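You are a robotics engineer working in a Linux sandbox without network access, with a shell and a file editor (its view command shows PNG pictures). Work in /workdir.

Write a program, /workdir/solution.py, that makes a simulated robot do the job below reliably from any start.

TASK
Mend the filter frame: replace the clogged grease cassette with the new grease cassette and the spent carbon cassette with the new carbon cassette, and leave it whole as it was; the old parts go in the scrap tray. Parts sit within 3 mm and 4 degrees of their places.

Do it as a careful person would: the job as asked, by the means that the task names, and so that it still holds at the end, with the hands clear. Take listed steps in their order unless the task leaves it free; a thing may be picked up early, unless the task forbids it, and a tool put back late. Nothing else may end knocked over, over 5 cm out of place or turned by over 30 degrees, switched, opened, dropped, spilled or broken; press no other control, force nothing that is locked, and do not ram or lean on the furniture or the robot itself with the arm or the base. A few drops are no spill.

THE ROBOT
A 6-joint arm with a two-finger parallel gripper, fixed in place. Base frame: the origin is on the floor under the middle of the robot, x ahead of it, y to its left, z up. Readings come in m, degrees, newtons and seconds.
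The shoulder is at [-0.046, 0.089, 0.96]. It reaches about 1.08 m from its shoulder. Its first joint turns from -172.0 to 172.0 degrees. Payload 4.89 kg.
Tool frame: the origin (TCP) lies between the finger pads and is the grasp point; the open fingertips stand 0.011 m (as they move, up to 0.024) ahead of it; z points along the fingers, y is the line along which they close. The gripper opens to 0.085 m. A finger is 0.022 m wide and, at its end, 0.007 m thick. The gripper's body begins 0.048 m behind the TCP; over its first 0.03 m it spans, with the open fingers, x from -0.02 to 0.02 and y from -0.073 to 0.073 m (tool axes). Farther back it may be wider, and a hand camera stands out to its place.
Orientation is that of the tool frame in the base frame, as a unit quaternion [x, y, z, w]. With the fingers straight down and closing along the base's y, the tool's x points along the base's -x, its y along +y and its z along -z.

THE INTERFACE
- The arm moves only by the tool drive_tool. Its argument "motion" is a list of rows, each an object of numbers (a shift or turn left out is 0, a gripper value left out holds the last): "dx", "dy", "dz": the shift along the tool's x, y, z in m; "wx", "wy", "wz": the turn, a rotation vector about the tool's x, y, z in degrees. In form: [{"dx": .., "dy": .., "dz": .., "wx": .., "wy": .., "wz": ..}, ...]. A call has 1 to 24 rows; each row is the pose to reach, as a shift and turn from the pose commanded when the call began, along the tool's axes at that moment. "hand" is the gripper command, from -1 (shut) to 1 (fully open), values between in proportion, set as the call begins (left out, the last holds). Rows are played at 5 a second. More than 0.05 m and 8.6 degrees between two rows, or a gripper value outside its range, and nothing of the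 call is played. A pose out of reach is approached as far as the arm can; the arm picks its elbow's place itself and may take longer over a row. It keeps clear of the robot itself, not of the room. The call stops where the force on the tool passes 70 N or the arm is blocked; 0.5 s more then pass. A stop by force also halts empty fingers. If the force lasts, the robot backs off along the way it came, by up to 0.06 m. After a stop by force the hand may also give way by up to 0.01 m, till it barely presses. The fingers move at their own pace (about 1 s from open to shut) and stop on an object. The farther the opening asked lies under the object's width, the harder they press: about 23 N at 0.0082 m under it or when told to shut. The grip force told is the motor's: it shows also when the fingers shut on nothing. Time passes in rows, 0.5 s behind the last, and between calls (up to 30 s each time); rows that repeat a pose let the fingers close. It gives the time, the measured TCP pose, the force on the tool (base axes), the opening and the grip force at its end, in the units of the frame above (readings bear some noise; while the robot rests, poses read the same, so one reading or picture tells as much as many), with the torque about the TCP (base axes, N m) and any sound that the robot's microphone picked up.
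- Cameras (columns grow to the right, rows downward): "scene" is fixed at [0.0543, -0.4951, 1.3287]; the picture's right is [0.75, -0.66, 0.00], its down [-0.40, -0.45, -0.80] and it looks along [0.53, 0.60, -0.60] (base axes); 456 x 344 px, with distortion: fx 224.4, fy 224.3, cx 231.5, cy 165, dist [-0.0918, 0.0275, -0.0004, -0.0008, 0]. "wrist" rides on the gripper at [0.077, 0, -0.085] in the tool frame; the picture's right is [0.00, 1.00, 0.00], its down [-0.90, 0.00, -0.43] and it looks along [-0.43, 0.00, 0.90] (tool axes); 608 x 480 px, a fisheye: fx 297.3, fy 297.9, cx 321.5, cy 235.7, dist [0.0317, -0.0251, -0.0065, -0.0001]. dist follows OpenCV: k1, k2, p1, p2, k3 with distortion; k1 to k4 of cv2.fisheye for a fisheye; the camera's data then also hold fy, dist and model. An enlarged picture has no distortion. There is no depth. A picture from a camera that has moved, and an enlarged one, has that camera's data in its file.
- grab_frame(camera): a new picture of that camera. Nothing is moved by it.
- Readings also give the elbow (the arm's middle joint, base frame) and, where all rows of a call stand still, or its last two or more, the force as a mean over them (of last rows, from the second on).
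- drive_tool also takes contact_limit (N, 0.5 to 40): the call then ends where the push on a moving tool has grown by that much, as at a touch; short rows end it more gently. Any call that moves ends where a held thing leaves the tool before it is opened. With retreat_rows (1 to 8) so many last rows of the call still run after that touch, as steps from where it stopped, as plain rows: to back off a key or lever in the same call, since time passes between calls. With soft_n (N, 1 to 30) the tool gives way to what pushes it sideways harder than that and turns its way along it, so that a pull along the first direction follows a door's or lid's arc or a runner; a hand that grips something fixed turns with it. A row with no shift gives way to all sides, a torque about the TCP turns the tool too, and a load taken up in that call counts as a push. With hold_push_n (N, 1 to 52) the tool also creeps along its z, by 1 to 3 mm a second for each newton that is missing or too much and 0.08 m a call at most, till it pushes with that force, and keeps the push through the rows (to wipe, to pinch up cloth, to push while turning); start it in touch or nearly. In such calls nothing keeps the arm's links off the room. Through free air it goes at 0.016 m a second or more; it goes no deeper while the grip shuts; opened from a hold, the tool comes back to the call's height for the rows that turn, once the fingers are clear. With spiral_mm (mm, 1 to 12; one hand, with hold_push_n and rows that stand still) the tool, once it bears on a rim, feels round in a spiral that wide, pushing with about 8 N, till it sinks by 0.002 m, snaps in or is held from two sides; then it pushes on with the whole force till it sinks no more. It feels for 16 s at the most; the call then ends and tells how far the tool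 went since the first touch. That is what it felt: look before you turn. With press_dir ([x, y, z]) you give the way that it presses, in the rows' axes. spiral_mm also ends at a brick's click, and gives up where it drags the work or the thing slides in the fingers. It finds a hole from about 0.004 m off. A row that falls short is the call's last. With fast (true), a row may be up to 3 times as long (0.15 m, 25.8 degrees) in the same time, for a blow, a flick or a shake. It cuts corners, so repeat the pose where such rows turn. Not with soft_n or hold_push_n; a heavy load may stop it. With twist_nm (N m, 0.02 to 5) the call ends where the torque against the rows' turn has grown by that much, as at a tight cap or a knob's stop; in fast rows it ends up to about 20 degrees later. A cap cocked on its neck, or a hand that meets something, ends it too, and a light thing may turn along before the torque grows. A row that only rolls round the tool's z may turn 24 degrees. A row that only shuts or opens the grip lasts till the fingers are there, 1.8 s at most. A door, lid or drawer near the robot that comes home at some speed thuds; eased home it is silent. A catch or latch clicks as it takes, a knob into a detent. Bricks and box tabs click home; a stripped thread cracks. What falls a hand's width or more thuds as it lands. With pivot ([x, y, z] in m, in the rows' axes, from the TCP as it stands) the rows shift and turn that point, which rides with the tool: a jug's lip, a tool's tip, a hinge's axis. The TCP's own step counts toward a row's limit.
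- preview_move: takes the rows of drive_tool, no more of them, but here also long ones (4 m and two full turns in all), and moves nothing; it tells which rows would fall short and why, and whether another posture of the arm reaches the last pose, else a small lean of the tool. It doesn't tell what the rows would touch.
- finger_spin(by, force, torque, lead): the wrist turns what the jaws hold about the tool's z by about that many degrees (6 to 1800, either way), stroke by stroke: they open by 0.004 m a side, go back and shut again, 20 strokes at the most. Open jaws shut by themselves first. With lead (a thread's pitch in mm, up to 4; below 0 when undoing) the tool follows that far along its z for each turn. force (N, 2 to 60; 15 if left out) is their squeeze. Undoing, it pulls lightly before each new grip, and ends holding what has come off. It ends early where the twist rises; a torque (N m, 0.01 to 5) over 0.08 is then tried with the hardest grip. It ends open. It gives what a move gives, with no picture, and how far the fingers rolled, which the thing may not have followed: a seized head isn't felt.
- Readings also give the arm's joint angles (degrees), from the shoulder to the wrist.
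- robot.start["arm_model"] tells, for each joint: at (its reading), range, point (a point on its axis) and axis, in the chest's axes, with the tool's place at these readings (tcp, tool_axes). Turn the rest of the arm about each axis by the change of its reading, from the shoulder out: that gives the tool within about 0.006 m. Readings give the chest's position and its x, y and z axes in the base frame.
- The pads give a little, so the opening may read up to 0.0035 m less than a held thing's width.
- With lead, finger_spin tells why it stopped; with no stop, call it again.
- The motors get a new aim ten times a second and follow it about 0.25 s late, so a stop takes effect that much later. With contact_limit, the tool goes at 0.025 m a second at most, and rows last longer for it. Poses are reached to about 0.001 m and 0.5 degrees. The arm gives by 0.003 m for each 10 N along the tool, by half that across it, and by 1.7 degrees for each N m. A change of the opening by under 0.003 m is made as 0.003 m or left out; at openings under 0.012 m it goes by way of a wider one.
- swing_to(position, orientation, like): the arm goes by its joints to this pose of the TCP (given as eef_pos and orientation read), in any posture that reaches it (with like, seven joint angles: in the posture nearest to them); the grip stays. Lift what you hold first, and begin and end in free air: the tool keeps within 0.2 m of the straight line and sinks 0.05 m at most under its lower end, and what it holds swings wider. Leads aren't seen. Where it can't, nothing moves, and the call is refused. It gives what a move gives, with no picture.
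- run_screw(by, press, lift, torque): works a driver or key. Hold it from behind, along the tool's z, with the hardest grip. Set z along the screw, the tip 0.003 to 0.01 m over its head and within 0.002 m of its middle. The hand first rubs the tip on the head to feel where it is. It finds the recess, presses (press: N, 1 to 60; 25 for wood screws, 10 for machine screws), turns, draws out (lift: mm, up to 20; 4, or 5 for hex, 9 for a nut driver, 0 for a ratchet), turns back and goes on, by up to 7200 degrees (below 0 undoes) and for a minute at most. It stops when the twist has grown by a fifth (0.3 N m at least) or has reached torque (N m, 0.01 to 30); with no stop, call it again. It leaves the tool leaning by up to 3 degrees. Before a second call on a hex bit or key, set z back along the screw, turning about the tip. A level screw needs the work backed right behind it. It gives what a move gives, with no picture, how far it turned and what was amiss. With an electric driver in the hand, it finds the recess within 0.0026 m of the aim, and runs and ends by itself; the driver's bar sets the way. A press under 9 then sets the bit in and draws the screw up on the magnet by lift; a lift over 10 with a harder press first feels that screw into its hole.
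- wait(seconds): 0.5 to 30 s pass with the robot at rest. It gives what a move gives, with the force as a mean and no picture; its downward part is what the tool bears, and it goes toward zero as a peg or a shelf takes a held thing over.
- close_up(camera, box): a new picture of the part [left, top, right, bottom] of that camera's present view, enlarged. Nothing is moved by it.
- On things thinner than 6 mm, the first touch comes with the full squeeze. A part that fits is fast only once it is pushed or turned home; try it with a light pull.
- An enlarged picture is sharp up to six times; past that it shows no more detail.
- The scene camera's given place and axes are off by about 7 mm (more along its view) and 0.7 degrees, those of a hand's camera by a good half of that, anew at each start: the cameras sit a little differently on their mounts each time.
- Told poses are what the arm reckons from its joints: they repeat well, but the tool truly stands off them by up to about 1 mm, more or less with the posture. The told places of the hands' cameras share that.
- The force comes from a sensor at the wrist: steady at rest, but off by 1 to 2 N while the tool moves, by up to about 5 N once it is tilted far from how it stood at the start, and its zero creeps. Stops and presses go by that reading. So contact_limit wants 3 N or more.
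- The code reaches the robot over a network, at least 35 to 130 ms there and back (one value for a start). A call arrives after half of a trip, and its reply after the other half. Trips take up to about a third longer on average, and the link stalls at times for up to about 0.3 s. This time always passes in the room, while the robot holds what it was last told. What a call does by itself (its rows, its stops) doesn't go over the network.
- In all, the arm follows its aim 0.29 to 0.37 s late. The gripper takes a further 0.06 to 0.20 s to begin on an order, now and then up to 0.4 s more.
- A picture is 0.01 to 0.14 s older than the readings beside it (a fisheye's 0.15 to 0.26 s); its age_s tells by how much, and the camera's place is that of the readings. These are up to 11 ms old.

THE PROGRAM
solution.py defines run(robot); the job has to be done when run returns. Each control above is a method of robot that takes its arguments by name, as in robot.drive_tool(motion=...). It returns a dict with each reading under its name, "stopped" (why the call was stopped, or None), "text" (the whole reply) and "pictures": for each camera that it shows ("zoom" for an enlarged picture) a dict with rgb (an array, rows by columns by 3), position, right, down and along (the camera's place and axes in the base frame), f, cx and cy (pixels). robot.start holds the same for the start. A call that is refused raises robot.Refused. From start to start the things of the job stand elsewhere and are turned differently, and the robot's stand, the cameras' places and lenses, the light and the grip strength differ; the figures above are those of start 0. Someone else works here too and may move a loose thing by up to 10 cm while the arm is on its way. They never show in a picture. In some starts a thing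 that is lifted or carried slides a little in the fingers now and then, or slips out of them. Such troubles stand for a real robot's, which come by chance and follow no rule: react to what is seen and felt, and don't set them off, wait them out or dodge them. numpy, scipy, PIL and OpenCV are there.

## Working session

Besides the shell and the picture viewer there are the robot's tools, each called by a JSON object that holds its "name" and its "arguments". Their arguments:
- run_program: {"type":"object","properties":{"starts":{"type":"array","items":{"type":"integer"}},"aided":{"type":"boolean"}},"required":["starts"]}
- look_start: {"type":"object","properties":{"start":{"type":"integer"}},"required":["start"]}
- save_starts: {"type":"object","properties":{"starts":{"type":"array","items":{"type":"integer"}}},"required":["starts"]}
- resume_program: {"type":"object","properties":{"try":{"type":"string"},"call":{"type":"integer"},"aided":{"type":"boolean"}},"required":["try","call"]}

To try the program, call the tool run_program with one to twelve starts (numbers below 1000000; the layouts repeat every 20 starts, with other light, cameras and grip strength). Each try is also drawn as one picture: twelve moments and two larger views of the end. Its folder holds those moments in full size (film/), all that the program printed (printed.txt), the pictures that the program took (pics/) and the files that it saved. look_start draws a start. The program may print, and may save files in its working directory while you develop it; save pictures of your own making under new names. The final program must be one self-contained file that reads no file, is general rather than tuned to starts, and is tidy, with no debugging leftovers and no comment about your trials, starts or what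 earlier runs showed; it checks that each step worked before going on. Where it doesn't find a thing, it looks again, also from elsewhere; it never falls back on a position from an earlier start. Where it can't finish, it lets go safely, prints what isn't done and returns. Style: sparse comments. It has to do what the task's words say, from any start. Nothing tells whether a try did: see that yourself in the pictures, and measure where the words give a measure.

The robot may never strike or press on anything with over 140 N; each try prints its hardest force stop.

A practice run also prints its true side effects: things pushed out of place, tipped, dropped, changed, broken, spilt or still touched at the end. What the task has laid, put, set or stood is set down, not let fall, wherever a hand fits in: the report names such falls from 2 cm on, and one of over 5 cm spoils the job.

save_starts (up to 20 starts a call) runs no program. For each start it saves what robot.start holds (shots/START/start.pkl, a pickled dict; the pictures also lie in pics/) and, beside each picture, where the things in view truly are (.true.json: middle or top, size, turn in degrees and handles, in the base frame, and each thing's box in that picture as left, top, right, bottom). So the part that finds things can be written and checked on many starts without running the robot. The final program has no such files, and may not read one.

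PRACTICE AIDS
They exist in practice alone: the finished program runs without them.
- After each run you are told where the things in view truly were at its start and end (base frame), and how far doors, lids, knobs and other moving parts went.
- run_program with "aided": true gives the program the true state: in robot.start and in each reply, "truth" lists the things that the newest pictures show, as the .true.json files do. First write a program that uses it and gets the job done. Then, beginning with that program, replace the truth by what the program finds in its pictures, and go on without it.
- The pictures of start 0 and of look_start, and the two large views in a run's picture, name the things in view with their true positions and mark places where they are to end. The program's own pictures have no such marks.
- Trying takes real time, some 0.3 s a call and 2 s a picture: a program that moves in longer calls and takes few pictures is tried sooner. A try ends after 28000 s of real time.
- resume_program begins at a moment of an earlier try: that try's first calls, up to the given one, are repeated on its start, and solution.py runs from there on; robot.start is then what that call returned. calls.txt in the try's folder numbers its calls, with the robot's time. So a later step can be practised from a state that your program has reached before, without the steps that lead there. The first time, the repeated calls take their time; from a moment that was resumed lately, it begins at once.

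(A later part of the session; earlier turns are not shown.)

```bash
cd /workdir/dev; cat vision.py
```

```text
"""Mends the filter frame: strips it, scraps the two old cassettes and rebuilds it with the new ones."""
import cv2
import numpy as np
from scipy.optimize import least_squares
from scipy.spatial.transform import Rotation

MM = 0.001
EX, EY, EZ = np.eye(3)


# ---------------------------------------------------------------- poses (4 x 4, metres and degrees)

def pose(p=(0, 0, 0), yaw=0.0, pitch=0.0, roll=0.0):
    T = np.eye(4)
    T[:3, :3] = Rotation.from_euler('ZYX', [yaw, pitch, roll], degrees=True).as_matrix()
    T[:3, 3] = p
    return T


def inv(T):
    return np.linalg.inv(T)


def apply(T, P):
    return np.asarray(P) @ T[:3, :3].T + T[:3, 3]


def yaw_of(T):
    return np.degrees(np.arctan2(-T[0, 1], T[1, 1]))


def tilt_of(T):
    return np.degrees(np.arccos(min(1.0, abs(T[2, 2]))))


def wrap(angle, period=360.0):
    return (angle + period / 2) % period - period / 2


def twist(x):
    T = np.eye(4)
    T[:3, :3] = Rotation.from_rotvec(x[3:]).as_matrix()
    T[:3, 3] = x[:3]
    return T


def untwist(T):
    return np.r_[T[:3, 3], Rotation.from_matrix(T[:3, :3]).as_rotvec()]


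def spread(*mm_and_degrees):
    s = np.array(mm_and_degrees, float)
    return np.r_[s[:3] * MM, np.radians(s[3:])]


# ---------------------------------------------------------------- edge models of the parts

# Colour axes, and for each tone the axes along which a part may differ from what lies beside it.
AXES = np.array([[.33, .34, .33], [-.33, -.34, -.33], [-.7, 0, .7], [.7, 0, -.7], [.8, -.8, 0], [-.8, .8, 0]], np.float32)
BRIGHT, DARK, BLUE, YELLOW, RED, GREEN, PALE, BLACK, ANY = range(9)
TONES = np.vstack([np.eye(6), [1, 0, 1, 0, 0, 0], [0, 1, 1, 0, 1, 0], [1, 1, 1, 1, 0, 0]]).astype(np.float32)
NONE, PAINT = -1, 1e6


class Shape:
    """Edge samples and solid boxes, given in mm: x to the frame's flap, y across, z up from the underside.

    A sample lies between a face and the side that looks outward. Its tone holds where it is a silhouette,
    its crease tone where the side shows too. Key samples serve the wide search."""

    def __init__(self):
        self.rows, self.solids = [], []

    def edge(self, p, q, face, out, tone, crease=NONE, depth=0.0, radius=0.0, step=4.0, weight=1.0, key=False):
        p, q = np.array(p, float), np.array(q, float)
        n = max(1, int(np.linalg.norm(q - p) / step + 0.4))
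        for s in (np.arange(n) + 0.5) / n:
            self.rows.append(((p + s * (q - p)) * MM, face, out, tone, crease, depth * MM, radius * MM, weight, key))

    def line(self, p, q, out, tone, face=EZ, **kw):
        self.edge(p, q, face, out, tone, tone, PAINT, **kw)

    @staticmethod
    def sides(lo, hi, z, trim=1.0):
        for k in (0, 1):
            for corner, sign in ((lo, -1), (hi, 1)):
                p, q = np.array([lo[0] + trim, lo[1] + trim, z]), np.array([hi[0] - trim, hi[1] - trim, z])
                p[k] = q[k] = corner[k]
                yield p, q, np.eye(3)[k] * sign

    def solid(self, lo, hi, T=np.eye(4)):
        self.solids.append((inv(T), np.array(lo) * MM, np.array(hi) * MM))

    def slab(self, lo, hi, tone, crease=NONE, trim=1.0, **kw):
        self.solid(lo, hi)
        for p, q, out in self.sides(lo, hi, hi[2], trim):
            self.edge(p, q, EZ, out, tone, crease, hi[2] - lo[2], key=True, **kw)
        for p, q, out in self.sides(lo, hi, lo[2] + 1, trim):
            self.edge(p, q, out, -EZ, PALE if tone == BRIGHT else tone, weight=0.5, **kw)

    def tab(self, lo, hi, tone, weight, standing=True, radius=2.0):
        self.solid(lo, hi)
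        lo, hi = np.array(lo, float) + radius, np.array(hi, float) - radius
        faces = [(k, s) for k in range(3) for s in (-1, 1) if not (standing and (k, s) == (2, -1))]
        for i, a in faces:
            for j, b in faces:
                if i != j:
                    p, q = lo.copy(), hi.copy()
                    p[i] = q[i] = (hi if a > 0 else lo)[i]
                    p[j] = q[j] = (hi if b > 0 else lo)[j]
                    self.edge(p, q, np.eye(3)[i] * a, np.eye(3)[j] * b, tone, radius=radius, step=2.5, weight=weight,
                              key=(i, a) == (2, 1) and tone != ANY)

    def done(self, half_x, half_y, colour, lo, hi, z):
        """Closes the model with its footprint and a patch of its top that shows its colour."""
        self.points, self.face, self.out, self.tone, self.crease, self.depth, self.radius, self.weight, self.key = (
            np.array(column) for column in zip(*self.rows))
        self.corners = np.array([[1, 1, 0], [1, -1, 0], [-1, -1, 0], [-1, 1, 0]]) * [half_x, half_y, 0] * MM
        self.colour = colour
        self.patch = np.array([(x, y, z) for x in np.linspace(lo[0], hi[0], 7) for y in np.linspace(lo[1], hi[1], 7)]) * MM
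        return self


def frame_shape():
    s = Shape()
    for sign in (-1, 1):
        s.solid((sign * 87 - 6, -133, 0), (sign * 87 + 6, 133, 21))
        s.solid((-93, sign * 127 - 6, 0), (93, sign * 127 + 6, 21))
        for y in (-103, -27, 27, 103):
            s.solid((sign * 87 - 5, y - 5.5, 21), (sign * 87 + 5, y + 5.5, 28))
    for p, q, out in s.sides((-93, -133), (93, 133), 21.1):
        if out[0] <= 0:
            s.edge(p, q, EZ, out, BRIGHT, BRIGHT, 21, key=True)
    for p, q, out in s.sides((-81, -121), (81, 121), 21.1):
        s.line(p, q, -out, BRIGHT, key=True)
    for i in range(4):
        for j in range(23):
            x, y = (i - 1.5) * 38.03 + 0.1, (j - 11) * 9.81 + 0.1
            for p, q, out in s.sides((x - 14.76, y - 2.5), (x + 14.76, y + 2.5), 3.9):
                s.line(p, q, out, DARK, step=24, weight=0.6)
    flap = pose((0.1021, 0, 0.0225), pitch=-70.1)
    s.solid((-3, -133, -2.5), (61.6, 133, 0), flap)
    for lo, hi, sign in (((0, -133.3), (61.6, 133.3), 1), ((12.2, -39.2), (38.9, 39.2), -1)):
        for p, q, out in s.sides(lo, hi, 0):
            if sign < 0 or out[0] >= 0:
                s.line(apply(flap, p * MM) / MM, apply(flap, q * MM) / MM, sign * flap[:3, :3] @ out, PALE,
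                       face=flap[:3, 2], weight=0.3)
    return s.done(93, 133, 'white', (-88, 126), (88, 128), 21.1)


def grease_shape(colour, tone, dots):
    s = Shape()
    s.slab((-63, -120, 0), (80, 120, 4.6), tone)
    s.slab((-80, -120, 0), (-60, 120, 15.7), tone, BRIGHT)
    s.rows = [r for r in s.rows if not (abs(r[0][0] + 63 * MM) < 1e-6 and abs(r[0][1]) < 119.5 * MM)]
    s.tab((-75.9, -13, 14), (-64, 13, 38), ANY, 0.3)
    for k in range(14):
        for start in range(-85 + 30 * (k % 2), 80, 60):
            a = np.array([start, 114 - 17.32 * k, 5.0])
            b = a + 20 * EX
            for p, step in ((a, (4, 0, 0)), (b, (2, -3.464, 0)), (a, (-2, -3.464, 0))):
                across = np.cross(step, EZ) / 4
                for dot in p + np.outer((1, 2, 3, 4), step):
                    if -53 < dot[0] < 74 and abs(dot[1]) < 112:
                        for sign in (-1, 1):
                            s.line(dot + sign * 1.1 * across, dot + sign * 1.1 * across, sign * across, dots, weight=0.5)
    return s.done(80, 120, colour, (-72, -108), (70, 108), 5)


def carbon_shape(colour, tone, detail):
    s = Shape()
    s.slab((-69, -120, 0), (69, 120, 7.3), tone)
    s.solid((-69, -9, 0), (69, 9, 11))
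    for p, q, out in s.sides((-69, -8.9), (69, 8.9), 11):
        s.edge(p, q, EZ, out, ANY, weight=detail)
    s.tab((-25, -4.8, 9), (25, 4.8, 31), ANY, detail)
    return s.done(69, 120, colour, (-58, -108), (58, 108), 7.4)


def grid_shape():
    s = Shape()
    s.slab((-69, -55, 0), (69, 55, 3), PALE)
    s.rows = [r for r in s.rows if r[2][2] >= 0]
    s.tab((-19.9, -4.9, 2), (19.9, 4.9, 21), BLUE, 1.5)
    xs, ys = np.arange(-4, 5) * 17.25, np.arange(-3.5, 4) * 15.68
    for i in range(8):
        for j in range(7):
            lo = max(xs[i] + 1.2, -64.8), max(ys[j] + 1.2, -50.8)
            hi = min(xs[i + 1] - 1.2, 64.8), min(ys[j + 1] - 1.2, 50.8)
            for p, q, out in s.sides(lo, hi, 3, trim=2):
                s.edge(p, q, EZ, -out, PALE, step=6, weight=0.7)
    return s.done(69, 55, 'blue', (-16, -1.5), (16, 1.5), 21.1)


def retainer_shape():
    s = Shape()
    for y in (-38, 38):
        s.solid((-92, y - 1, 1), (92, y + 1, 3))
        for sign in (-1, 1):
            s.line((-90, y, 2), (90, y, 2), sign * EY, ANY, radius=1.2, weight=0.6, key=True)
            s.line((sign * 91.5, y, 2), (sign * 91.5, y, 2), sign * EX, ANY)
    s.tab((-5.9, -23.8, 29.7), (5.9, 23.8, 41.8), RED, 2.0, standing=False)
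    return s.done(92, 40, 'red', (-2, -19), (2, 19), 41.9)


def tray_shape():
    s = Shape()
    s.slab((-190, -145, 0), (190, 145, 40), GREEN, trim=20, step=8)
    s.solids = []
    for sign in (-1, 1):
        s.solid((sign * 188 - 2, -145, 0), (sign * 188 + 2, 145, 40))
        s.solid((-190, sign * 143 - 2, 0), (190, sign * 143 + 2, 40))
    return s.done(190, 145, 'green', (-170, -125), (170, 125), 4)


def hand_shape(width):
    s = Shape()
    w = width / MM / 2
    back = 13 * (w / 42.5) ** 3
    for sign in (-1, 1):
        for x, y0, y1, z in ((13, w - 1.5, w + 9, 25.5 - back), (15, w - 1.5, w + 13, 6 - back),
                             (19, w - 1.5, w + 32, -22 - back / 2), (20, 0.6 * w, 54 + w / 2, -40), (20, 0, 75, -53)):
            y0, y1 = sorted((sign * y0, sign * y1))
            s.solid((-x, y0, -100), (x, y1, z))
    return s


# ---------------------------------------------------------------- pictures and pose fitting

class View:
    """A wrist picture; mount is the shared correction to the told place of the camera."""

    def __init__(self, pic, tool, width, mount):
        self.pic, self.tool, self.mount = pic, tool, mount
        self.hand = (hand_shape(width), tool)
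        self.told = np.eye(4)
        self.told[:3] = np.array([pic['right'], pic['down'], pic['along'], pic['position']]).T
        self.told[:3, :3] = Rotation.from_matrix(self.told[:3, :3]).as_matrix()
        self.image = cv2.GaussianBlur(np.asarray(pic['rgb'], np.float32), (0, 0), 0.6)

    @property
    def camera(self):
        return self.told @ self.mount

    def project(self, P):
        pic, q = self.pic, apply(inv(self.camera), P)
        r = np.hypot(q[..., 0], q[..., 1]) + 1e-12
        t = np.arctan2(r, q[..., 2])
        k, t2 = pic['dist'], np.minimum(t, 1.2) ** 2
        d = t * (1 + t2 * (k[0] + t2 * (k[1] + t2 * (k[2] + t2 * k[3]))))
        uv = q[..., :2] * (d / r)[..., None] * [pic['f'], pic['fy']] + [pic['cx'], pic['cy']]
        h, w = self.image.shape[:2]
        return uv, (t < 1.05) & (uv[..., 0] > 3) & (uv[..., 0] < w - 4) & (uv[..., 1] > 3) & (uv[..., 1] < h - 4)

    def sample(self, uv):
        uv = uv.astype(np.float32)
        return cv2.remap(self.image, uv[..., 0], uv[..., 1], cv2.INTER_CUBIC, borderMode=cv2.BORDER_REPLICATE)

    def hidden(self, P, bodies):
        hit = np.zeros(P.shape[:-1], bool)
        for shape, T in bodies:
            to_body = inv(T)
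            for local, lo, hi in shape.solids:
                M = local @ to_body
                eye = apply(M, self.camera[:3, 3])
                ray = apply(M, P) - eye + 1e-12
                a, b = (lo - eye) / ray, (hi - eye) / ray
                near, far = np.minimum(a, b).max(-1), np.maximum(a, b).min(-1)
                hit |= (near < far) & (near < 1) & (far > 0)
        return hit

    def plan(self, xs, ys, z, bodies=()):
        """The plane at height z seen from straight above, and where it shows."""
        P = np.stack(np.broadcast_arrays(xs[:, None], ys[None], z), -1)
        uv, inside = self.project(P)
        hidden = self.hidden(P[::2, ::2], [self.hand, *bodies]).repeat(2, 0).repeat(2, 1)[:len(xs), :len(ys)]
        return self.sample(uv), inside & ~hidden


class Contour:
    """The visible edge samples of a posed shape in one view, with the edge strength across each."""

    def __init__(self, view, shape, T, others, reach):
        P, A, B = apply(T, shape.points), shape.face @ T[:3, :3].T, shape.out @ T[:3, :3].T
        v = view.camera[:3, 3] - P
        dist = np.linalg.norm(v, axis=1)
        v /= dist[:, None]
        a, b = (A * v).sum(1), (B * v).sum(1)
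        side_shows = (b > 0) & (shape.depth < PAINT * MM)
        wide = (shape.crease != NONE) & (shape.depth * b * view.pic['f'] / dist > 3.5)
        m = (a[:, None] * B - b[:, None] * A) / (np.hypot(a, b)[:, None] + 1e-9)
        P = P + m * shape.radius[:, None]
        uv, inside = view.project(P)
        i = np.flatnonzero(inside & (a > 0.02) & (~side_shows | wide))
        P, m, v, uv = P[i], m[i], v[i], uv[i]
        seen = ~view.hidden(P + 0.3 * MM * m + 1.5 * MM * v, [(shape, T)])
        seen &= ~view.hidden(P + 2.5 * MM * v + 1.2 * MM * np.array([m, -m]), [view.hand, *others]).any(0)
        i, P, m, uv = i[seen], P[seen], m[seen], uv[seen]
        D = np.stack([view.project(P + 1e-5 * e)[0] - uv for e in (EX, EY, EZ)], -1) / 1e-5
        along = np.einsum('nij,nj->ni', D, np.cross(A[i], B[i]))
        along /= np.linalg.norm(along, axis=1, keepdims=True) + 1e-9
        n = along[:, ::-1] * [1, -1]
        n *= np.sign(np.einsum('ni,nij,nj->n', n, D, m))[:, None]
        self.index, self.points, self.uv, self.weight = i, P, uv, shape.weight[i]
        self.crosswise = np.abs(shape.out[i, 1] + shape.face[i, 1]) > 0.7
        self.gain = np.einsum('ni,nij->nj', n, D)
        steps = np.arange(-reach - 0.5, reach + 0.6, 0.5)
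        self.steps = steps[1:-1]
        s = self.strength = np.zeros((len(i), len(self.steps)), np.float32)
        if len(i):
            line = uv[:, None] + steps[:, None] * n[:, None]
            profile = sum(view.sample(line + k * along[:, None]) for k in (-0.8, 0, 0.8)) / 3
            tone = TONES[np.where(side_shows[i], shape.crease[i], shape.tone[i])]
            s[:] = (((profile[:, :-2] - profile[:, 2:]) @ AXES.T) * tone[:, None]).max(-1).clip(0)
        top = np.zeros(s.shape, bool)
        top[:, 1:-1] = (s[:, 1:-1] >= s[:, :-2]) & (s[:, 1:-1] > s[:, 2:]) & (s[:, 1:-1] > 2)
        self.peaks = top * s / (s + 7)

    def jacobian(self, anchor):
        """Pixels that each sample moves across its edge for a twist of the body about the anchor."""
        R = anchor[:3, :3]
        return np.hstack([self.gain @ R, np.cross(self.points - anchor[:3, 3], self.gain) @ R])

    def match(self, width):
        s = self.strength
        k = (self.peaks * s ** 0.5 * np.exp(-0.5 * (self.steps / width) ** 2)).argmax(1).clip(1, len(self.steps) - 2)
        rows = np.arange(len(k))
        left, mid, right = (s[rows, k + d] for d in (-1, 0, 1))
        offset = self.steps[k] + ((left - right) / np.minimum(left - 2 * mid + right, -1e-6) / 4).clip(-0.25, 0.25)
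        return offset, self.peaks[rows, k] / (1 + (offset / (0.7 * width)) ** 4)


def scatter(contours, anchor, sigma, rng):
    """The twist within about 2.5 sigma that puts most samples on edges, by a narrowing random search."""
    J = np.vstack([c.jacobian(anchor) for c in contours])
    peaks, weight = np.vstack([c.peaks for c in contours]), np.concatenate([c.weight for c in contours])
    keep = np.argsort(rng.exponential(size=len(weight)) / weight)[:350]
    J, peaks = J[keep].astype(np.float32), peaks[keep] * weight[keep, None] ** 0.5
    rows, last = np.arange(len(keep)), peaks.shape[1] - 1
    scale = np.maximum(np.sqrt((J ** 2).mean(0)), 1e-6)
    x = rng.uniform(-2.5, 2.5, (6000, 6)) * sigma
    x[:1500] *= rng.uniform(0, 1, (1500, 1))
    for width in (5.0, 3.0, 2.0, 1.5):
        soft = peaks.copy()
        for d in range(1, int(2 * width)):
            fade = 1 - d / (2 * width)
            soft[:, d:] = np.maximum(soft[:, d:], fade * peaks[:, :-d])
            soft[:, :-d] = np.maximum(soft[:, :-d], fade * peaks[:, d:])
        soft[:, [0, -1]] = 0
        k = (2 * x.astype(np.float32) @ J.T + last / 2 + 0.5).clip(0, last).astype(int)
        score = soft[rows, k].mean(1) * np.exp(-0.004 * ((x / sigma) ** 2).sum(1))
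        best = x[np.argsort(-score)[:60]]
        x = np.vstack([best, best.repeat(50, 0) + rng.normal(size=(3000, 6)) * np.minimum(0.25 * width / scale, 0.5 * sigma)])
    return best[0]


def fit(views, shape, T, others, sigma, anchor=None):
    """Refines a pose that is uncertain by sigma about the anchor. Returns it with its quality, 0 to 1."""
    anchor = T if anchor is None else anchor
    local, x = inv(anchor) @ T, np.zeros(6)
    rng = np.random.default_rng(0)

    def contours(reach):
        return [Contour(view, shape, anchor @ twist(x) @ local, others, reach) for view in views]

    for part in (1.0, 0.3):
        found = contours(40 if part == 1 else 14)
        if sum(len(c.points) for c in found) < 20:
            return T, 0.0
        x = untwist(twist(x) @ twist(scatter(found, anchor @ twist(x), sigma * part, rng)))
    for width in (2.5, 1.8, 1.4, 1.2):
        H, g = np.diag(4 / sigma ** 2), -4 * x / sigma ** 2
        found = contours(5)
        for c in found:
            (r, w), J = c.match(width), c.jacobian(anchor @ twist(x))
            H, g = H + J.T @ (J * (w * c.weight)[:, None]), g + J.T @ (w * c.weight * r)
        x = untwist(twist(x) @ twist(np.linalg.solve(H, g)))
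    found = contours(3)
    w, weight, crosswise = (np.concatenate(a) for a in zip(*[(c.match(1.6)[1], c.weight, c.crosswise) for c in found]))
    quality = min((w * weight)[k].sum() / (weight[k].sum() + 2) for k in (crosswise, ~crosswise))
    return anchor @ twist(x) @ local, quality


def sweep(view, shape, centre, radius, others=(), count=6):
    """Level poses within a radius of the centre at which the shape's key edges show, best first."""
    cell, pad = 2.5 * MM, int(np.abs(shape.corners).sum(1).max() / (2.5 * MM)) + 2
    n = int(radius / cell)
    xs, ys = (c + np.arange(-n - pad, n + pad + 1) * cell for c in centre[:2])
    key = np.flatnonzero(shape.key)
    key = key[np.argsort(np.random.default_rng(0).exponential(size=len(key)) / shape.weight[key])[:100]]
    P = shape.points[key] + shape.out[key] * shape.radius[key, None]
    levels = np.round(P[:, 2] / (8 * MM)).astype(int)
    facing = np.degrees(np.arctan2(shape.out[key, 1], shape.out[key, 0]))
    maps = {}
    for level in set(levels):
        image, shows = view.plan(xs, ys, centre[2] + P[levels == level, 2].mean(), others)
        shows = cv2.erode(shows.astype(np.uint8), np.ones((3, 3))) > 0
        gx, gy = (cv2.Sobel(image, cv2.CV_32F, *d, scale=0.25) @ AXES.T for d in ((0, 1), (1, 0)))
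        for tone in set(shape.tone[key][levels == level]):
            ux, uy = gx[..., TONES[tone] > 0], gy[..., TONES[tone] > 0]
            for k in range(16):
                c, s = np.cos(k * np.pi / 8), np.sin(k * np.pi / 8)
                r = (-(ux * c + uy * s) - 1.2 * np.abs(uy * c - ux * s)).max(-1).clip(0)
                r = cv2.GaussianBlur(cv2.dilate(r / (r + 12), np.ones((3, 3))), (3, 3), 0.7)
                maps[level, tone, k] = np.where(shows, r, 0.2).astype(np.float32)
    best, best_yaw = np.zeros((2, 2 * n + 1, 2 * n + 1), np.float32)
    for yaw in np.arange(-180, 180, 3.0):
        total = np.zeros_like(best)
        at = np.round(apply(pose(yaw=yaw), P)[:, :2] / cell).astype(int) + pad
        for (i, j), level, tone, angle in zip(at, levels, shape.tone[key], facing + yaw):
            total += maps[level, tone, int(round(angle / 22.5)) % 16][i:i + 2 * n + 1, j:j + 2 * n + 1]
        best_yaw[total > best] = yaw
        best = np.maximum(best, total)
    found = []
    for _ in range(count):
        i, j = np.unravel_index(best.argmax(), best.shape)
        found.append(pose((xs[i + pad], ys[j + pad], centre[2]), best_yaw[i, j]))
        best[max(0, i - 6):i + 7, max(0, j - 6):j + 7] = 0
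    return found


def colour_share(view, shape, T, others):
    """How much of the shape's patch shows its colour; a hidden patch tells nothing against it."""
    P = apply(T, shape.patch)
    uv, inside = view.project(P)
    seen = inside & ~view.hidden(P + MM * EZ, [view.hand, (shape, T), *others])
    if seen.sum() < 8:
        return 1.0
    r, g, b = view.sample(uv[seen][None])[0].T.clip(1)
    light = g / np.percentile(view.image[..., 1], 92)
    plain = (b > 0.72 * r) & (r > 0.84 * g) & (b < 1.35 * r)
    return {'red': r > 1.7 * g, 'blue': b > 1.3 * r, 'green': r < 0.84 * g, 'yellow': b < 0.74 * g,
            'white': plain & (light > 0.55), 'grey': plain, 'black': plain & (light < 0.65)}[shape.colour].mean()


def calibrate(views, sightings):
    """Corrects the camera's mount so that the sightings of one level body agree, and returns its pose."""
    relative = [inv(view.camera) @ T for view, T in zip(views, sightings)]

    def unpack(x):
        return twist(x[:6]), pose(sightings[0][:3, 3] + x[6:9], yaw_of(sightings[0]) + x[9])

    def misfit(x):
        mount, body = unpack(x)
        errors = [untwist(inv(body) @ view.told @ mount @ C) / spread(0.3, 0.3, 0.4, 0.2, 0.2, 0.1)
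                  for view, C in zip(views, relative)]
        return np.r_[np.ravel(errors), x[:6] / spread(4, 4, 6, 0.6, 0.6, 0.6)]

    views[0].mount[:], body = unpack(least_squares(misfit, np.zeros(10), loss='soft_l1', x_scale='jac').x)
    return body


def bare_table(views, xs, ys, z):
    """Where two views agree on the grain of a surface at height z and show no edge on it."""
    def blur(image, sigma):
        return cv2.GaussianBlur(image, (0, 0), sigma)

    bare, grain = True, []
    for view in views:
        image, shows = view.plan(xs, ys, z)
        image = blur(np.log(image.clip(0) + 10), 1)
        bare &= shows & (np.hypot(*np.gradient(image, axis=(0, 1))).max(-1) < 0.09)
        grain.append((image - blur(image, 3)).mean(-1).clip(-0.03, 0.03))
    a, b = grain
    return bare & (blur(a * b, 4) > 0.3 * blur(a * a + b * b, 4) + 5e-6)
```

```bash
cd /workdir/dev; cat spy.py; cat rep.py; cat tools.py; ls /workdir /workdir/runs
```

```text
# ================= development only
import pickle as _pickle, time as _time, traceback as _tb
_log = None
_st = dict(n=0, pic=0, truth=None, job=None, t=0, depth=0)
def _f(T):
    if T is None: return 'None'
    e = Rotation.from_matrix(T[:3, :3]).as_euler('ZYX', degrees=True)
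    return '[%.1f %.1f %.1f y%.2f p%.2f r%.2f]' % (*(T[:3, 3] * 1000), *e)
def _L(*a):
    print('  ' * _st['depth'] + ' '.join(str(x) for x in a), file=_log, flush=True)
class _Spy:
    def __init__(s, r): s.r = r; s.start = r.start; s.Refused = r.Refused
    def __getattr__(s, k):
        def call(**kw):
            _st['n'] += 1
            rep = getattr(s.r, k)(**kw)
            if k == 'drive_tool':
                _st['t'] = rep['t']
                _L('#%d drive' % _st['n'], len(kw['motion']), {a: b for a, b in kw.items() if a != 'motion'} or '', 't', rep['t'], rep['eef_pos'], 'F', rep['force'], 'T', rep['wrist_torque'], 'w', rep['width'], rep['gripper_force'], rep.get('heard', ''), (rep['stopped'] or '')[:150])
            if k == 'grab_frame':
                _st['truth'] = rep.get('truth')
            if k == 'preview_move' and 'short' in rep['text']: _L('preview', rep['text'][:160])
            return rep
        return call
_look = Arm.look
def _look2(s):
    v = _look(s); _st['pic'] += 1
    job = _st['job']
    _pickle.dump(dict(pic=v.pic, p=v.tool[:3, 3], R=v.tool[:3, :3], w=s.width, truth=_st['truth'], mount=s.mount.copy(), top=job.bench.top,
                      things={t.name: (t.pose, getattr(t.host, 'name', 'arm' if t.host else None)) for t in job.bench.known()}), open('v%03d.pkl' % _st['pic'], 'wb'))
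    _L('#%d picture v%03d' % (_st['n'], _st['pic']), _f(v.tool))
    return v
Arm.look = _look2
def _true(thing):
    key = {'grid': 'backing grid', 'retainer': 'wire retainer'}.get(thing.name.split()[-1], thing.name)
    c = [t for t in _st['truth'] or [] if t['name'] == key]
    if not c or thing.local is None: return ''
    t = min(c, key=lambda t: np.linalg.norm(np.array(t['centre'][:2]) - thing.pose[:2, 3]))
    return 'TRUE %s y%s tilt %s z%s' % (t['centre'][:2], wrap(t['yaw'] + 90), t['tilt'], t['foot_top_z'][0])
_fit = fit
def fit(views, shape, T, others, sigma, anchor=None):
    U, q = _fit(views, shape, T, others, sigma, anchor)
    _st['q'] = q
    if not _st.get('quiet'): _L('fit', shape.colour, 'q %.2f' % q, 'd', (untwist(inv(T) @ U) / spread(1, 1, 1, 1, 1, 1)).round(1), _f(U))
    return U, q
_match = Bench.match
def _match2(s, view, thing, T, sigma):
    U, q = _match(s, view, thing, T, sigma)
    if _st.get('quiet'):
        if _st['q'] > 0.33: _L('cand', 'q %.2f/%.2f' % (q, _st['q']), _f(U))
    elif q != _st['q']: _L('REJECTED colour/twin')
    return U, q
Bench.match = _match2
def _wrap(cls, name):
    f = getattr(cls, name)
    def g(s, *a, **k):
        things = [x for x in a if isinstance(x, Thing)]
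        brief = name in ('track', 'track_held', 'gap')
        if not brief: _L('>', name, *[t.name for t in things])
        t0 = _time.process_time(); _st['depth'] += not brief
        if name == 'search': _st['quiet'] = True
        try:
            r = f(s, *a, **k)
        except Exception as e:
            _L('!!', type(e).__name__, e); raise
        finally:
            _st['depth'] -= not brief
            if name == 'search': _st['quiet'] = False
        if name == 'gap': _L('GAP', things[0].name, (np.array(r) * 1000).round(1), _f(inv(s.frame.pose @ things[0].seat) @ things[0].pose))
        if name in ('track', 'track_held', 'search'): _L(name, things[0].name, r, _f(things[0].pose) if things[0].local is not None else '', _true(things[0]), '%.1fs' % (_time.process_time() - t0))
        return r
    setattr(cls, name, g)
for _n in ('track', 'track_held', 'search', 'gap'): _wrap(Bench, _n)
for _n in ('hunt', 'survey', 'find_parking', 'fetch', 'release', 'park', 'scrap', 'mount', 'let_go', 'inspect'):
    if hasattr(Job, _n): _wrap(Job, _n)
_init = Job.__init__
def _init2(s, robot):
    _st['job'] = s; _init(s, robot)
Job.__init__ = _init2
_run = run
def run(robot):
    global _log
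    _log = open('log.txt', 'w'); t0 = _time.time()
    try:
        _run(_Spy(robot))
    except Exception:
        _L(_tb.format_exc()); raise
    _L('END real %.0f s cpu %.0f s' % (_time.time() - t0, _time.process_time()))
import sys; sys.path.insert(0,'/workdir/dev')
import pickle,time
from prog import *
def fmt(T):
    e=Rotation.from_matrix(T[:3,:3]).as_euler('ZYX',degrees=True)
    return '[%.1f %.1f %.1f y%.2f p%.2f r%.2f]'%(*(T[:3,3]*1000),*e)
class FakeArm(Arm):
    def __init__(s,T): s.pose=T
def load(run,n):
    d=pickle.load(open(f'/workdir/runs/{run}/v{n:03d}.pkl','rb')); T=np.eye(4); T[:3,:3]=d['R']; T[:3,3]=d['p']
    v=View(d['pic'],T,d['w'],d['mount']); v.truth=d['truth']
    b=Bench(); b.top=d['top']; b.by={t.name:t for t in b.things}; hosts=dict(b.by,arm=FakeArm(T))
    for t in b.things:
        if t.name in d['things']:
            P,h=d['things'][t.name]; t.host=hosts.get(h); t.local=P if t.host is None else inv(t.host.pose)@P
    return v,b
def draw(view,bodies,scale=2,only=None):
    im=cv2.resize(np.asarray(view.pic['rgb'])[:,:,::-1],None,fx=scale,fy=scale,interpolation=cv2.INTER_CUBIC)
    for k,(s,T) in enumerate(bodies):
        if only is not None and s is not only: continue
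        c=Contour(view,s,T,bodies[:k]+bodies[k+1:],3)
        r,w=c.match(1.5)
        for uv,ri,wi in zip(c.uv,r,w):
            col=(255,255,0) if wi>0.3 and abs(ri)<1 else (0,200,255) if wi>0 and abs(ri)<1 else (0,0,255)
            cv2.circle(im,tuple(np.round(((uv+.5)*scale-.5)*16).astype(int)),20,col,-1,cv2.LINE_AA,4)
    return im
import pickle,sys
sys.path.insert(0,'/workdir/dev')
from vision import *
def loadview(f,mount):
    d=pickle.load(open(f,'rb'))
    T=np.eye(4); T[:3,:3]=d['R']; T[:3,3]=d['p']
    v=View(d['pic'],T,d.get('w',0.085),mount); v.name=f; v.truth=d.get('truth'); return v
def draw(view,bodies,scale=2,crop=None,match=True):
    im=cv2.resize(np.asarray(view.pic['rgb'])[:,:,::-1],None,fx=scale,fy=scale,interpolation=cv2.INTER_CUBIC)
    for k,(s,T) in enumerate(bodies):
        c=Contour(view,s,T,bodies[:k]+bodies[k+1:],3)
        r,w=c.match(1.5)
        for uv,ri,wi in zip(c.uv,r,w):
            col=(0,255,0) if wi>0 and abs(ri)<1 else (0,0,255)
            cv2.circle(im,tuple(np.round(((uv+.5)*scale-.5)*16).astype(int)),14,col,-1,cv2.LINE_AA,4)
    return im
SH=dict(F=frame_shape(),E=grease_shape('white',BRIGHT,DARK),Eo=grease_shape('yellow',YELLOW,RED),C=carbon_shape('black',BLACK,0.1),Co=carbon_shape('grey',ANY,0.7),G=grid_shape(),R=retainer_shape(),T=tray_shape())
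def fmt(T): 
    e=Rotation.from_matrix(T[:3,:3]).as_euler('ZYX',degrees=True)
    return '[%.1f %.1f %.1f] yaw %.2f p %.2f r %.2f'%(*(T[:3,3]*1000),*e)

KEY={'filter frame':('F',(-.016,0,0)),'new grease cassette':('E',0),'clogged grease cassette':('Eo',0),'new carbon cassette':('C',0),'spent carbon cassette':('Co',0),'backing grid':('G',0),'wire retainer':('R',0),'scrap tray':('T',0)}
def truthbodies(truth):
    out=[]
    for t in truth:
        if t['name']=='scrap': out.append(('T',pose((*t['top'][:2],0.752),t['yaw']+90)))
        elif t['name'] in KEY and t['name']!='scrap tray':
            k,off=KEY[t['name']]
            T=pose((*t['centre'][:2],t['foot_top_z'][0]+(0.0005 if k=='R' else 0)),t['yaw']+90)
            out.append((k,T@pose(off) if off else T))
    return out
/workdir:
dev
lay.py
pics
runs
shots
solution.py
start0

/workdir/runs:
002_start1
003_start17
004_start17
005_start17
006_start17
007_start0
007_start1
007_start10
007_start11
007_start2
007_start3
007_start4
007_start5
007_start6
007_start7
007_start8
007_start9
008_start1
008_start3
009_start1
010_start1
011_start17
011_start8
012_start8
013_start8
014_start8
015_start8
016_start8
017_start8
```

View /workdir/start0/pics/000_wrist.png

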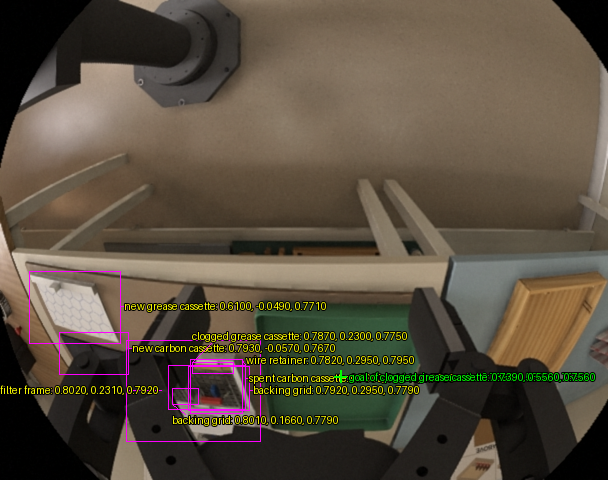

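```bash
cd /workdir; cat dev/s4.py; ls runs/011_start17 | head -80; grep -n "drive" runs/017_start8/log.txt | tail -20 | cut -c1-260
```

```text
def run(robot):
    arm = Arm(robot)
    A = arm.aim
    log = open('log.txt', 'w')
    def go(tag, x, n=3, show=True, **kw):
        goal = A @ twist(spread(*x))
        ps = [arm.aim @ twist(untwist(inv(arm.aim) @ goal) * k / n) for k in range(1, n + 1)] + [goal] * 2
        r = robot.drive_tool(motion=arm.rows(ps), **kw); arm.aim = goal; arm.note(r)
        if show or r.get('heard'): print(tag, np.array(x).tolist(), (untwist(inv(A) @ arm.pose) / spread(1, 1, 1, 1, 1, 1)).round(1), r['force'], r['wrist_torque'], r['width'], r.get('heard', ''), r['stopped'] or '', file=log, flush=True)
        return r.get('heard', '')
    Z = np.zeros(6); E = np.eye(6)
    for rep in range(3):
        for s in (12, 16, 20, 25, 30, 38):
            for pre in (0, 5):
                if pre: go('pre', pre * E[2], show=False)
                h = go('yank pre%d' % pre, -s * E[2], 1, show=False)
                free = arm.force[2] > -4
                print('   RESULT', s, pre, free, arm.force[2], file=log)
                go('home', Z, 8, show=False)
                if free:
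                    go('  RESNAP', 9 * E[2], 4, show=False); go('back', Z, 1, show=False)
                go('open', Z, 1, show=False, hand=-0.2); go('shut0', Z, 1, show=False, hand=-1)
calls.txt
film
film.png
log.txt
pics
printed.txt
solution.py
v001.pkl
v002.pkl
v003.pkl
v004.pkl
v005.pkl
v006.pkl
v007.pkl
v008.pkl
v009.pkl
v010.pkl
v011.pkl
v012.pkl
v013.pkl
v014.pkl
v015.pkl
v016.pkl
v017.pkl
v018.pkl
v019.pkl
v020.pkl
v021.pkl
```

```bash
cd /workdir/runs; grep -h -o -E "(snap|thud|click|crack)[a-z ,]*" */log.txt */printed.txt */calls.txt 2>/dev/null | sort | uniq -c | sort -rn | head; ls 006_start17 | head -20; grep -n -E "^ *> |drive" 011_start17/log.txt | cut -c1-200 | sed -n 1,200p | grep -A12 "> fetch" | grep -E "fetch|hand': -1|drive [0-9]+  t" | head -60
```

```text
     40 snap 
      2 thud 
      1 snap
calls.txt
carb_0.pkl
carb_0.png
carb_0z.pkl
carb_0z.png
carb_1.pkl
carb_1.png
carb_1z.pkl
carb_1z.png
carb_2.pkl
carb_2.png
carb_2z.pkl
carb_2z.png
carb_3.pkl
carb_3.png
carb_3z.pkl
carb_3z.png
carbon_n_grip.pkl
carbon_n_grip.png
carbon_n_lift.pkl
79:  > fetch right retainer
86:    #22 drive 4  t 67.1 [0.6067, 0.181, 0.8619] F [0.2, 0.2, 0.2] T [-0.03, 0.05, 0.03] w 0.034 0.1  
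88:    #24 drive 1 {'hand': -1.0} t 71.2 [0.6068, 0.1809, 0.8174] F [-0.5, -0.1, 1.6] T [0.04, 0.05, 0.03] w 0.0115 25.6 pop 
89:    #25 drive 9  t 73.7 [0.6062, 0.1807, 0.8466] F [-0.3, -0.1, -0.5] T [0.01, -0.03, 0.02] w 0.0115 26.0  
90:  #26 drive 16  t 77.6 [0.6069, -0.2539, 0.8551] F [-0.2, 0.7, -0.4] T [-0.1, -0.02, 0.03] w 0.0115 25.5  
91:  #27 drive 8  t 79.9 [0.6062, -0.3659, 0.8474] F [0.5, 0.4, -0.2] T [-0.08, 0.1, 0.03] w 0.0115 26.4  
99:    #32 drive 11  t 89.5 [0.607, -0.3649, 0.8678] F [0.3, -0.3, -0.6] T [0.08, 0.07, 0.0] w 0.0344 0.0  
101:  > fetch left retainer
108:    #39 drive 3  t 96.3 [0.6064, 0.3115, 0.8623] F [0.0, -0.2, 0.4] T [0.03, 0.0, 0.02] w 0.0344 0.1  
110:    #41 drive 1 {'hand': -1.0} t 100.6 [0.6069, 0.3118, 0.817] F [0.1, 0.3, -0.2] T [-0.06, 0.0, 0.02] w 0.012 26.0 pop 
111:    #42 drive 9  t 103.1 [0.6074, 0.3117, 0.8472] F [0.0, 0.1, -0.9] T [-0.03, 0.01, 0.0] w 0.012 26.2  
112:  #43 drive 20  t 107.8 [0.6064, -0.2529, 0.8582] F [-0.2, -0.1, -0.5] T [0.03, -0.02, 0.02] w 0.0115 25.6  
113:  #44 drive 11  t 110.6 [0.8094, -0.3649, 0.8452] F [-0.4, 0.1, -0.7] T [-0.01, -0.05, -0.01] w 0.0115 25.6  
121:    #49 drive 11  t 120.0 [0.8098, -0.3646, 0.8675] F [0.5, -0.1, -0.6] T [0.04, 0.08, 0.0] w 0.0344 0.0  
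123:  > fetch right grid
130:    #56 drive 4  t 127.1 [0.6163, 0.1808, 0.8413] F [0.6, 0.3, 0.5] T [-0.05, 0.07, 0.01] w 0.0344 0.0  
132:    #58 drive 1 {'hand': -1.0} t 131.4 [0.6172, 0.1814, 0.7972] F [0.4, 0.1, 0.7] T [-0.04, 0.05, 0.03] w 0.0101 26.0  
133:    #59 drive 9  t 133.8 [0.6166, 0.1813, 0.8265] F [-0.2, -0.1, -1.0] T [0.01, -0.05, 0.0] w 0.0101 25.3  
134:  #60 drive 16  t 137.9 [0.6177, -0.2529, 0.8444] F [0.6, 0.6, -0.5] T [-0.08, 0.11, -0.01] w 0.0101 25.8  
135:  #61 drive 11  t 140.8 [0.4234, -0.3926, 0.8316] F [0.5, 0.1, -0.6] T [0.0, 0.09, -0.01] w 0.0101 26.3  
143:    #66 drive 11  t 150.3 [0.4235, -0.3929, 0.8536] F [-0.1, 0.1, -0.6] T [-0.02, 0.01, 0.0] w 0.034 0.1  
145:  > fetch left grid
152:    #73 drive 4  t 157.7 [0.6167, 0.3118, 0.8424] F [0.3, 0.1, 0.6] T [-0.03, 0.05, 0.0] w 0.034 0.0  
154:    #75 drive 1 {'hand': -1.0} t 162.0 [0.6171, 0.3117, 0.7976] F [0.1, 0.4, 0.3] T [-0.06, 0.05, 0.02] w 0.0101 25.7  
155:    #76 drive 9  t 164.5 [0.617, 0.3117, 0.8267] F [-0.1, 0.1, -0.9] T [0.0, -0.03, -0.04] w 0.0101 25.8  
156:  #77 drive 20  t 169.2 [0.6175, -0.2535, 0.8431] F [0.4, 0.6, -0.9] T [-0.07, 0.07, -0.01] w 0.0101 25.8  
157:  #78 drive 14  t 172.7 [0.4712, -0.5244, 0.8909] F [0.6, 0.4, -0.8] T [-0.06, 0.12, 0.0] w 0.0101 25.6  
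165:    #83 drive 11  t 184.5 [0.4711, -0.5237, 0.857] F [-0.2, 0.1, -0.4] T [-0.03, -0.02, -0.01] w 0.034 0.1  
167:  > fetch spent carbon cassette
175:    #91 drive 4  t 192.9 [0.6172, 0.246, 0.8494] F [0.2, 0.0, 0.1] T [-0.01, 0.01, 0.04] w 0.034 0.0  
177:    #93 drive 1 {'hand': -1.0} t 197.2 [0.6171, 0.2461, 0.8043] F [0.5, -0.2, 0.4] T [-0.02, 0.07, -0.01] w 0.0101 26.3  
178:    #94 drive 9  t 199.7 [0.6181, 0.2465, 0.8343] F [0.7, 0.1, -1.6] T [-0.02, 0.1, 0.0] w 0.0101 25.7  
179:  #95 drive 13  t 203.0 [0.5857, 0.5339, 0.8518] F [0.3, -0.4, -1.4] T [0.03, 0.03, 0.03] w 0.0101 26.0  
191:    #97 drive 14 {'hand': -1.0} t 209.8 [0.5495, 0.5413, 1.2022] F [0.2, -0.1, -1.7] T [0.01, 0.02, 0.01] w 0.0101 25.8  
199:    #99 drive 12 {'hand': -1.0} t 220.3 [0.5907, 0.4418, 1.0222] F [0.2, -0.2, -0.9] T [0.01, 0.04, 0.03] w 0.0101 25.6  
```

```bash
cd /workdir/runs; cut -c1-220 006_start17/printed.txt | tail -70
```

```text
     spent carbon cassette [0.784, 0.546, 0.771] -90.0 0 [0.756, 0.787]
carbon_np over t 345.3 [0.6193 0.2469 0.8279] cmd [0.618 0.247 0.829] F [ 0.5  0.5 -0.8] T [-0.07, 0.07, 0.03] w 0.0101 25.3 None 
     new carbon cassette [0.619, 0.247, 0.807] -90.0 1 [0.791, 0.824]
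     spent carbon cassette [0.784, 0.546, 0.771] -90.0 0 [0.756, 0.787]
carbon_np down t 347.2 [0.6189 0.2472 0.8156] cmd [0.6189 0.2472 0.8156] F [ 0.1  0.2 -0.7] T [-0.05, 0.0, 0.01] w 0.0101 26.1 stopped in row 6: the force on the tool changed by as much as was asked; the commanded pose n
['t: 347.2', 'eef_pos: [0.6189, 0.2472, 0.8156]', 'orientation: [-0.002, 1.0, 0.001, -0.008]']
carbon_np still t 348.5 [0.6189 0.2472 0.8157] cmd [0.6189 0.2472 0.8156] F [ 0.4  0.1 -0.5] T [-0.03, 0.04, 0.01] w 0.0101 26.1 None 
     filter frame [0.624, 0.247, 0.792] -90.0 0 [0.752, 0.831]
     new carbon cassette [0.618, 0.248, 0.792] -90.0 2 [0.774, 0.81]
     spent carbon cassette [0.784, 0.546, 0.771] -90.0 0 [0.756, 0.787]
grid_a2 at t 370.9 [0.8198 0.3196 0.7824] cmd [0.82  0.32  0.782] F [0.6 0.6 0.3] T [-0.11, 0.1, 0.02] w 0.0344 0.1 None 
grid_a2 grip t 372.4 [0.8198 0.3195 0.7824] cmd [0.82  0.32  0.782] F [0.7 0.3 0. ] T [-0.08, 0.09, 0.03] w 0.0101 26.2 None 
grid_a2 lift t 374.6 [0.8197 0.3195 0.8127] cmd [0.82  0.32  0.812] F [ 1.1  0.5 -1.1] T [-0.08, 0.14, -0.01] w 0.0101 25.6 None 
     filter frame [0.624, 0.247, 0.792] -90.0 0 [0.752, 0.831]
     backing grid [0.82, 0.32, 0.793] -90.0 0 [0.782, 0.803]
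     backing grid [0.421, -0.621, 0.75] -90.0 0 [0.74, 0.761]
grid_a2p over t 379.3 [0.6175 0.3117 0.8292] cmd [0.618 0.312 0.829] F [ 0.6  0.2 -0.1] T [-0.04, 0.1, 0.04] w 0.0101 25.7 None 
     backing grid [0.618, 0.312, 0.809] -90.0 0 [0.798, 0.82]
     backing grid [0.421, -0.621, 0.75] -90.0 0 [0.74, 0.761]
grid_a2p down t 381.2 [0.6177 0.312  0.817 ] cmd [0.6177 0.312  0.817 ] F [0.3 0.6 0.8] T [-0.1, 0.03, 0.02] w 0.0101 26.0 stopped in row 6: the force on the tool changed by as much as was asked; the commanded pose now l
['t: 381.2', 'eef_pos: [0.6177, 0.312, 0.817]', 'orientation: [0.002, 1.0, 0.0, 0.001]']
grid_a2p still t 382.5 [0.6178 0.312  0.817 ] cmd [0.6177 0.312  0.817 ] F [0.5 0.8 0. ] T [-0.14, 0.06, 0.01] w 0.0101 25.6 None 
     filter frame [0.624, 0.247, 0.792] -90.0 0 [0.752, 0.831]
     backing grid [0.617, 0.312, 0.795] -90.0 2 [0.782, 0.808]
     backing grid [0.421, -0.621, 0.75] -90.0 0 [0.74, 0.761]
grid_b2 at t 393.4 [ 0.4213 -0.6204  0.7708] cmd [ 0.42 -0.62  0.77] F [0.4 0.5 0.4] T [-0.1, 0.07, 0.03] w 0.034 0.1 None 
grid_b2 grip t 394.8 [ 0.4212 -0.6204  0.7707] cmd [ 0.42 -0.62  0.77] F [0.1 0.5 0.2] T [-0.09, 0.04, 0.02] w 0.0 20.3 None 
grid_b2 lift t 397.0 [ 0.4212 -0.62    0.8009] cmd [ 0.42 -0.62  0.8 ] F [ 0.5  0.2 -0.5] T [-0.05, 0.09, 0.02] w 0.0 20.3 None 
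     filter frame [0.624, 0.247, 0.792] -90.0 0 [0.752, 0.831]
     backing grid [0.617, 0.312, 0.795] -90.0 2 [0.782, 0.808]
     backing grid [0.38, -0.686, 0.75] -90.0 0 [0.74, 0.761]
grid_b2p over t 405.6 [0.6185 0.182  0.8294] cmd [0.618 0.182 0.829] F [ 0.7  0.1 -0.2] T [-0.02, 0.11, 0.02] w 0.0 20.2 None 
     backing grid [0.617, 0.312, 0.795] -90.0 2 [0.782, 0.808]
     backing grid [0.38, -0.686, 0.75] -90.0 0 [0.74, 0.761]
grid_b2p down t 408.2 [0.6187 0.182  0.8075] cmd [0.6187 0.182  0.8075] F [0.7 0.5 0.6] T [-0.07, 0.05, 0.02] w 0.0 15.8 stopped in row 10: the force on the tool changed by as much as was asked; the commanded pose now li
['t: 408.2', 'eef_pos: [0.6187, 0.182, 0.8075]', 'orientation: [-0.003, 1.0, 0.0, 0.001]']
grid_b2p still t 409.5 [0.6187 0.182  0.8075] cmd [0.6187 0.182  0.8075] F [0.6 0.3 0.3] T [-0.06, 0.08, 0.02] w 0.0 20.0 None 
     filter frame [0.624, 0.247, 0.792] -90.0 0 [0.752, 0.831]
     backing grid [0.618, 0.312, 0.795] -90.0 2 [0.782, 0.808]
     backing grid [0.38, -0.686, 0.75] -90.0 0 [0.74, 0.761]
retainer_a2 at t 418.2 [ 0.4174 -0.3593  0.7857] cmd [ 0.42  -0.36   0.785] F [0.5 0.4 0.3] T [-0.08, 0.08, 0.01] w 0.034 0.0 None 
retainer_a2 grip t 419.7 [ 0.4174 -0.3593  0.7858] cmd [ 0.42  -0.36   0.785] F [0.3 0.3 0.3] T [-0.07, 0.03, 0.0] w 0.012 25.7 None 
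retainer_a2 lift t 421.8 [ 0.4171 -0.3589  0.8159] cmd [ 0.42  -0.36   0.815] F [ 0.3  0.1 -0.6] T [-0.01, 0.04, -0.01] w 0.012 25.9 None 
     filter frame [0.624, 0.247, 0.792] -90.0 0 [0.752, 0.831]
     wire retainer [0.417, -0.36, 0.791] -90.0 0 [0.769, 0.812]
     wire retainer [0.421, -0.481, 0.761] -90.0 0 [0.739, 0.782]
retainer_a2p over t 429.1 [0.6085 0.3124 0.848 ] cmd [0.608 0.312 0.848] F [ 0.7 -0.1  0.2] T [-0.01, 0.09, 0.02] w 0.012 26.1 None 
     wire retainer [0.609, 0.311, 0.823] -90.0 0 [0.802, 0.844]
     wire retainer [0.421, -0.481, 0.761] -90.0 0 [0.739, 0.782]
retainer_a2p down t 432.3 [0.6096 0.3127 0.8286] cmd [0.6096 0.3127 0.8286] F [-0.9  0.3  3.8] T [0.01, -0.23, -0.01] w 0.0115 25.9 stopped in row 13: the force on the tool changed by as much as was asked; the commanded 
['t: 432.3', 'eef_pos: [0.6096, 0.3127, 0.8286]', 'orientation: [-0.705, 0.709, -0.004, 0.004]']
retainer_a2p still t 433.5 [0.6086 0.3125 0.8285] cmd [0.6096 0.3127 0.8286] F [0.8 0.1 2.9] T [0.09, -0.21, -0.01] w 0.0115 26.0 None 
     filter frame [0.624, 0.247, 0.792] -90.0 0 [0.752, 0.831]
     wire retainer [0.62, 0.311, 0.809] -90.0 2 [0.785, 0.833]
     wire retainer [0.421, -0.481, 0.761] -90.0 0 [0.739, 0.782]
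retainer_b2 at t 443.8 [ 0.419  -0.4802  0.7873] cmd [ 0.42  -0.48   0.785] F [0.6 0.4 0.2] T [-0.08, 0.08, 0.02] w 0.0344 0.1 None 
retainer_b2 grip t 445.2 [ 0.419  -0.4802  0.7874] cmd [ 0.42  -0.48   0.785] F [0.  0.4 0.4] T [-0.08, -0.01, 0.02] w 0.012 25.5 None 
retainer_b2 lift t 447.4 [ 0.4194 -0.4803  0.8167] cmd [ 0.42  -0.48   0.815] F [ 0.6  0.4 -0.7] T [-0.07, 0.09, -0.01] w 0.012 25.3 None 
     filter frame [0.624, 0.247, 0.792] -90.0 0 [0.752, 0.831]
     wire retainer [0.62, 0.311, 0.809] -90.0 2 [0.785, 0.833]
     wire retainer [0.42, -0.481, 0.79] -90.0 0 [0.769, 0.812]
retainer_b2p over t 456.3 [0.6068 0.182  0.8474] cmd [0.608 0.182 0.848] F [ 0.4 -0.2 -0.2] T [0.03, 0.04, 0.0] w 0.012 25.9 None 
     wire retainer [0.62, 0.311, 0.809] -90.0 2 [0.785, 0.833]
     wire retainer [0.607, 0.182, 0.821] -90.0 0 [0.799, 0.843]
retainer_b2p down t 460.0 [0.6073 0.1817 0.8129] cmd [0.608 0.182 0.806] F [-5.6 -0.4 19.6] T [-0.01, -0.21, -0.08] w 0.0124 25.4 None 
['t: 460.0', 'eef_pos: [0.6073, 0.1817, 0.8129]', 'orientation: [0.708, -0.707, 0.001, -0.001]']
retainer_b2p still t 461.3 [0.6075 0.1817 0.8126] cmd [0.608 0.182 0.806] F [-4.9 -0.2 20.2] T [-0.01, -0.2, -0.04] w 0.0128 26.0 None 
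     filter frame [0.624, 0.247, 0.792] -90.0 0 [0.752, 0.831]
     wire retainer [0.62, 0.311, 0.804] -90.0 6 [0.772, 0.835]
     wire retainer [0.609, 0.182, 0.801] -90.0 4 [0.773, 0.83]
```

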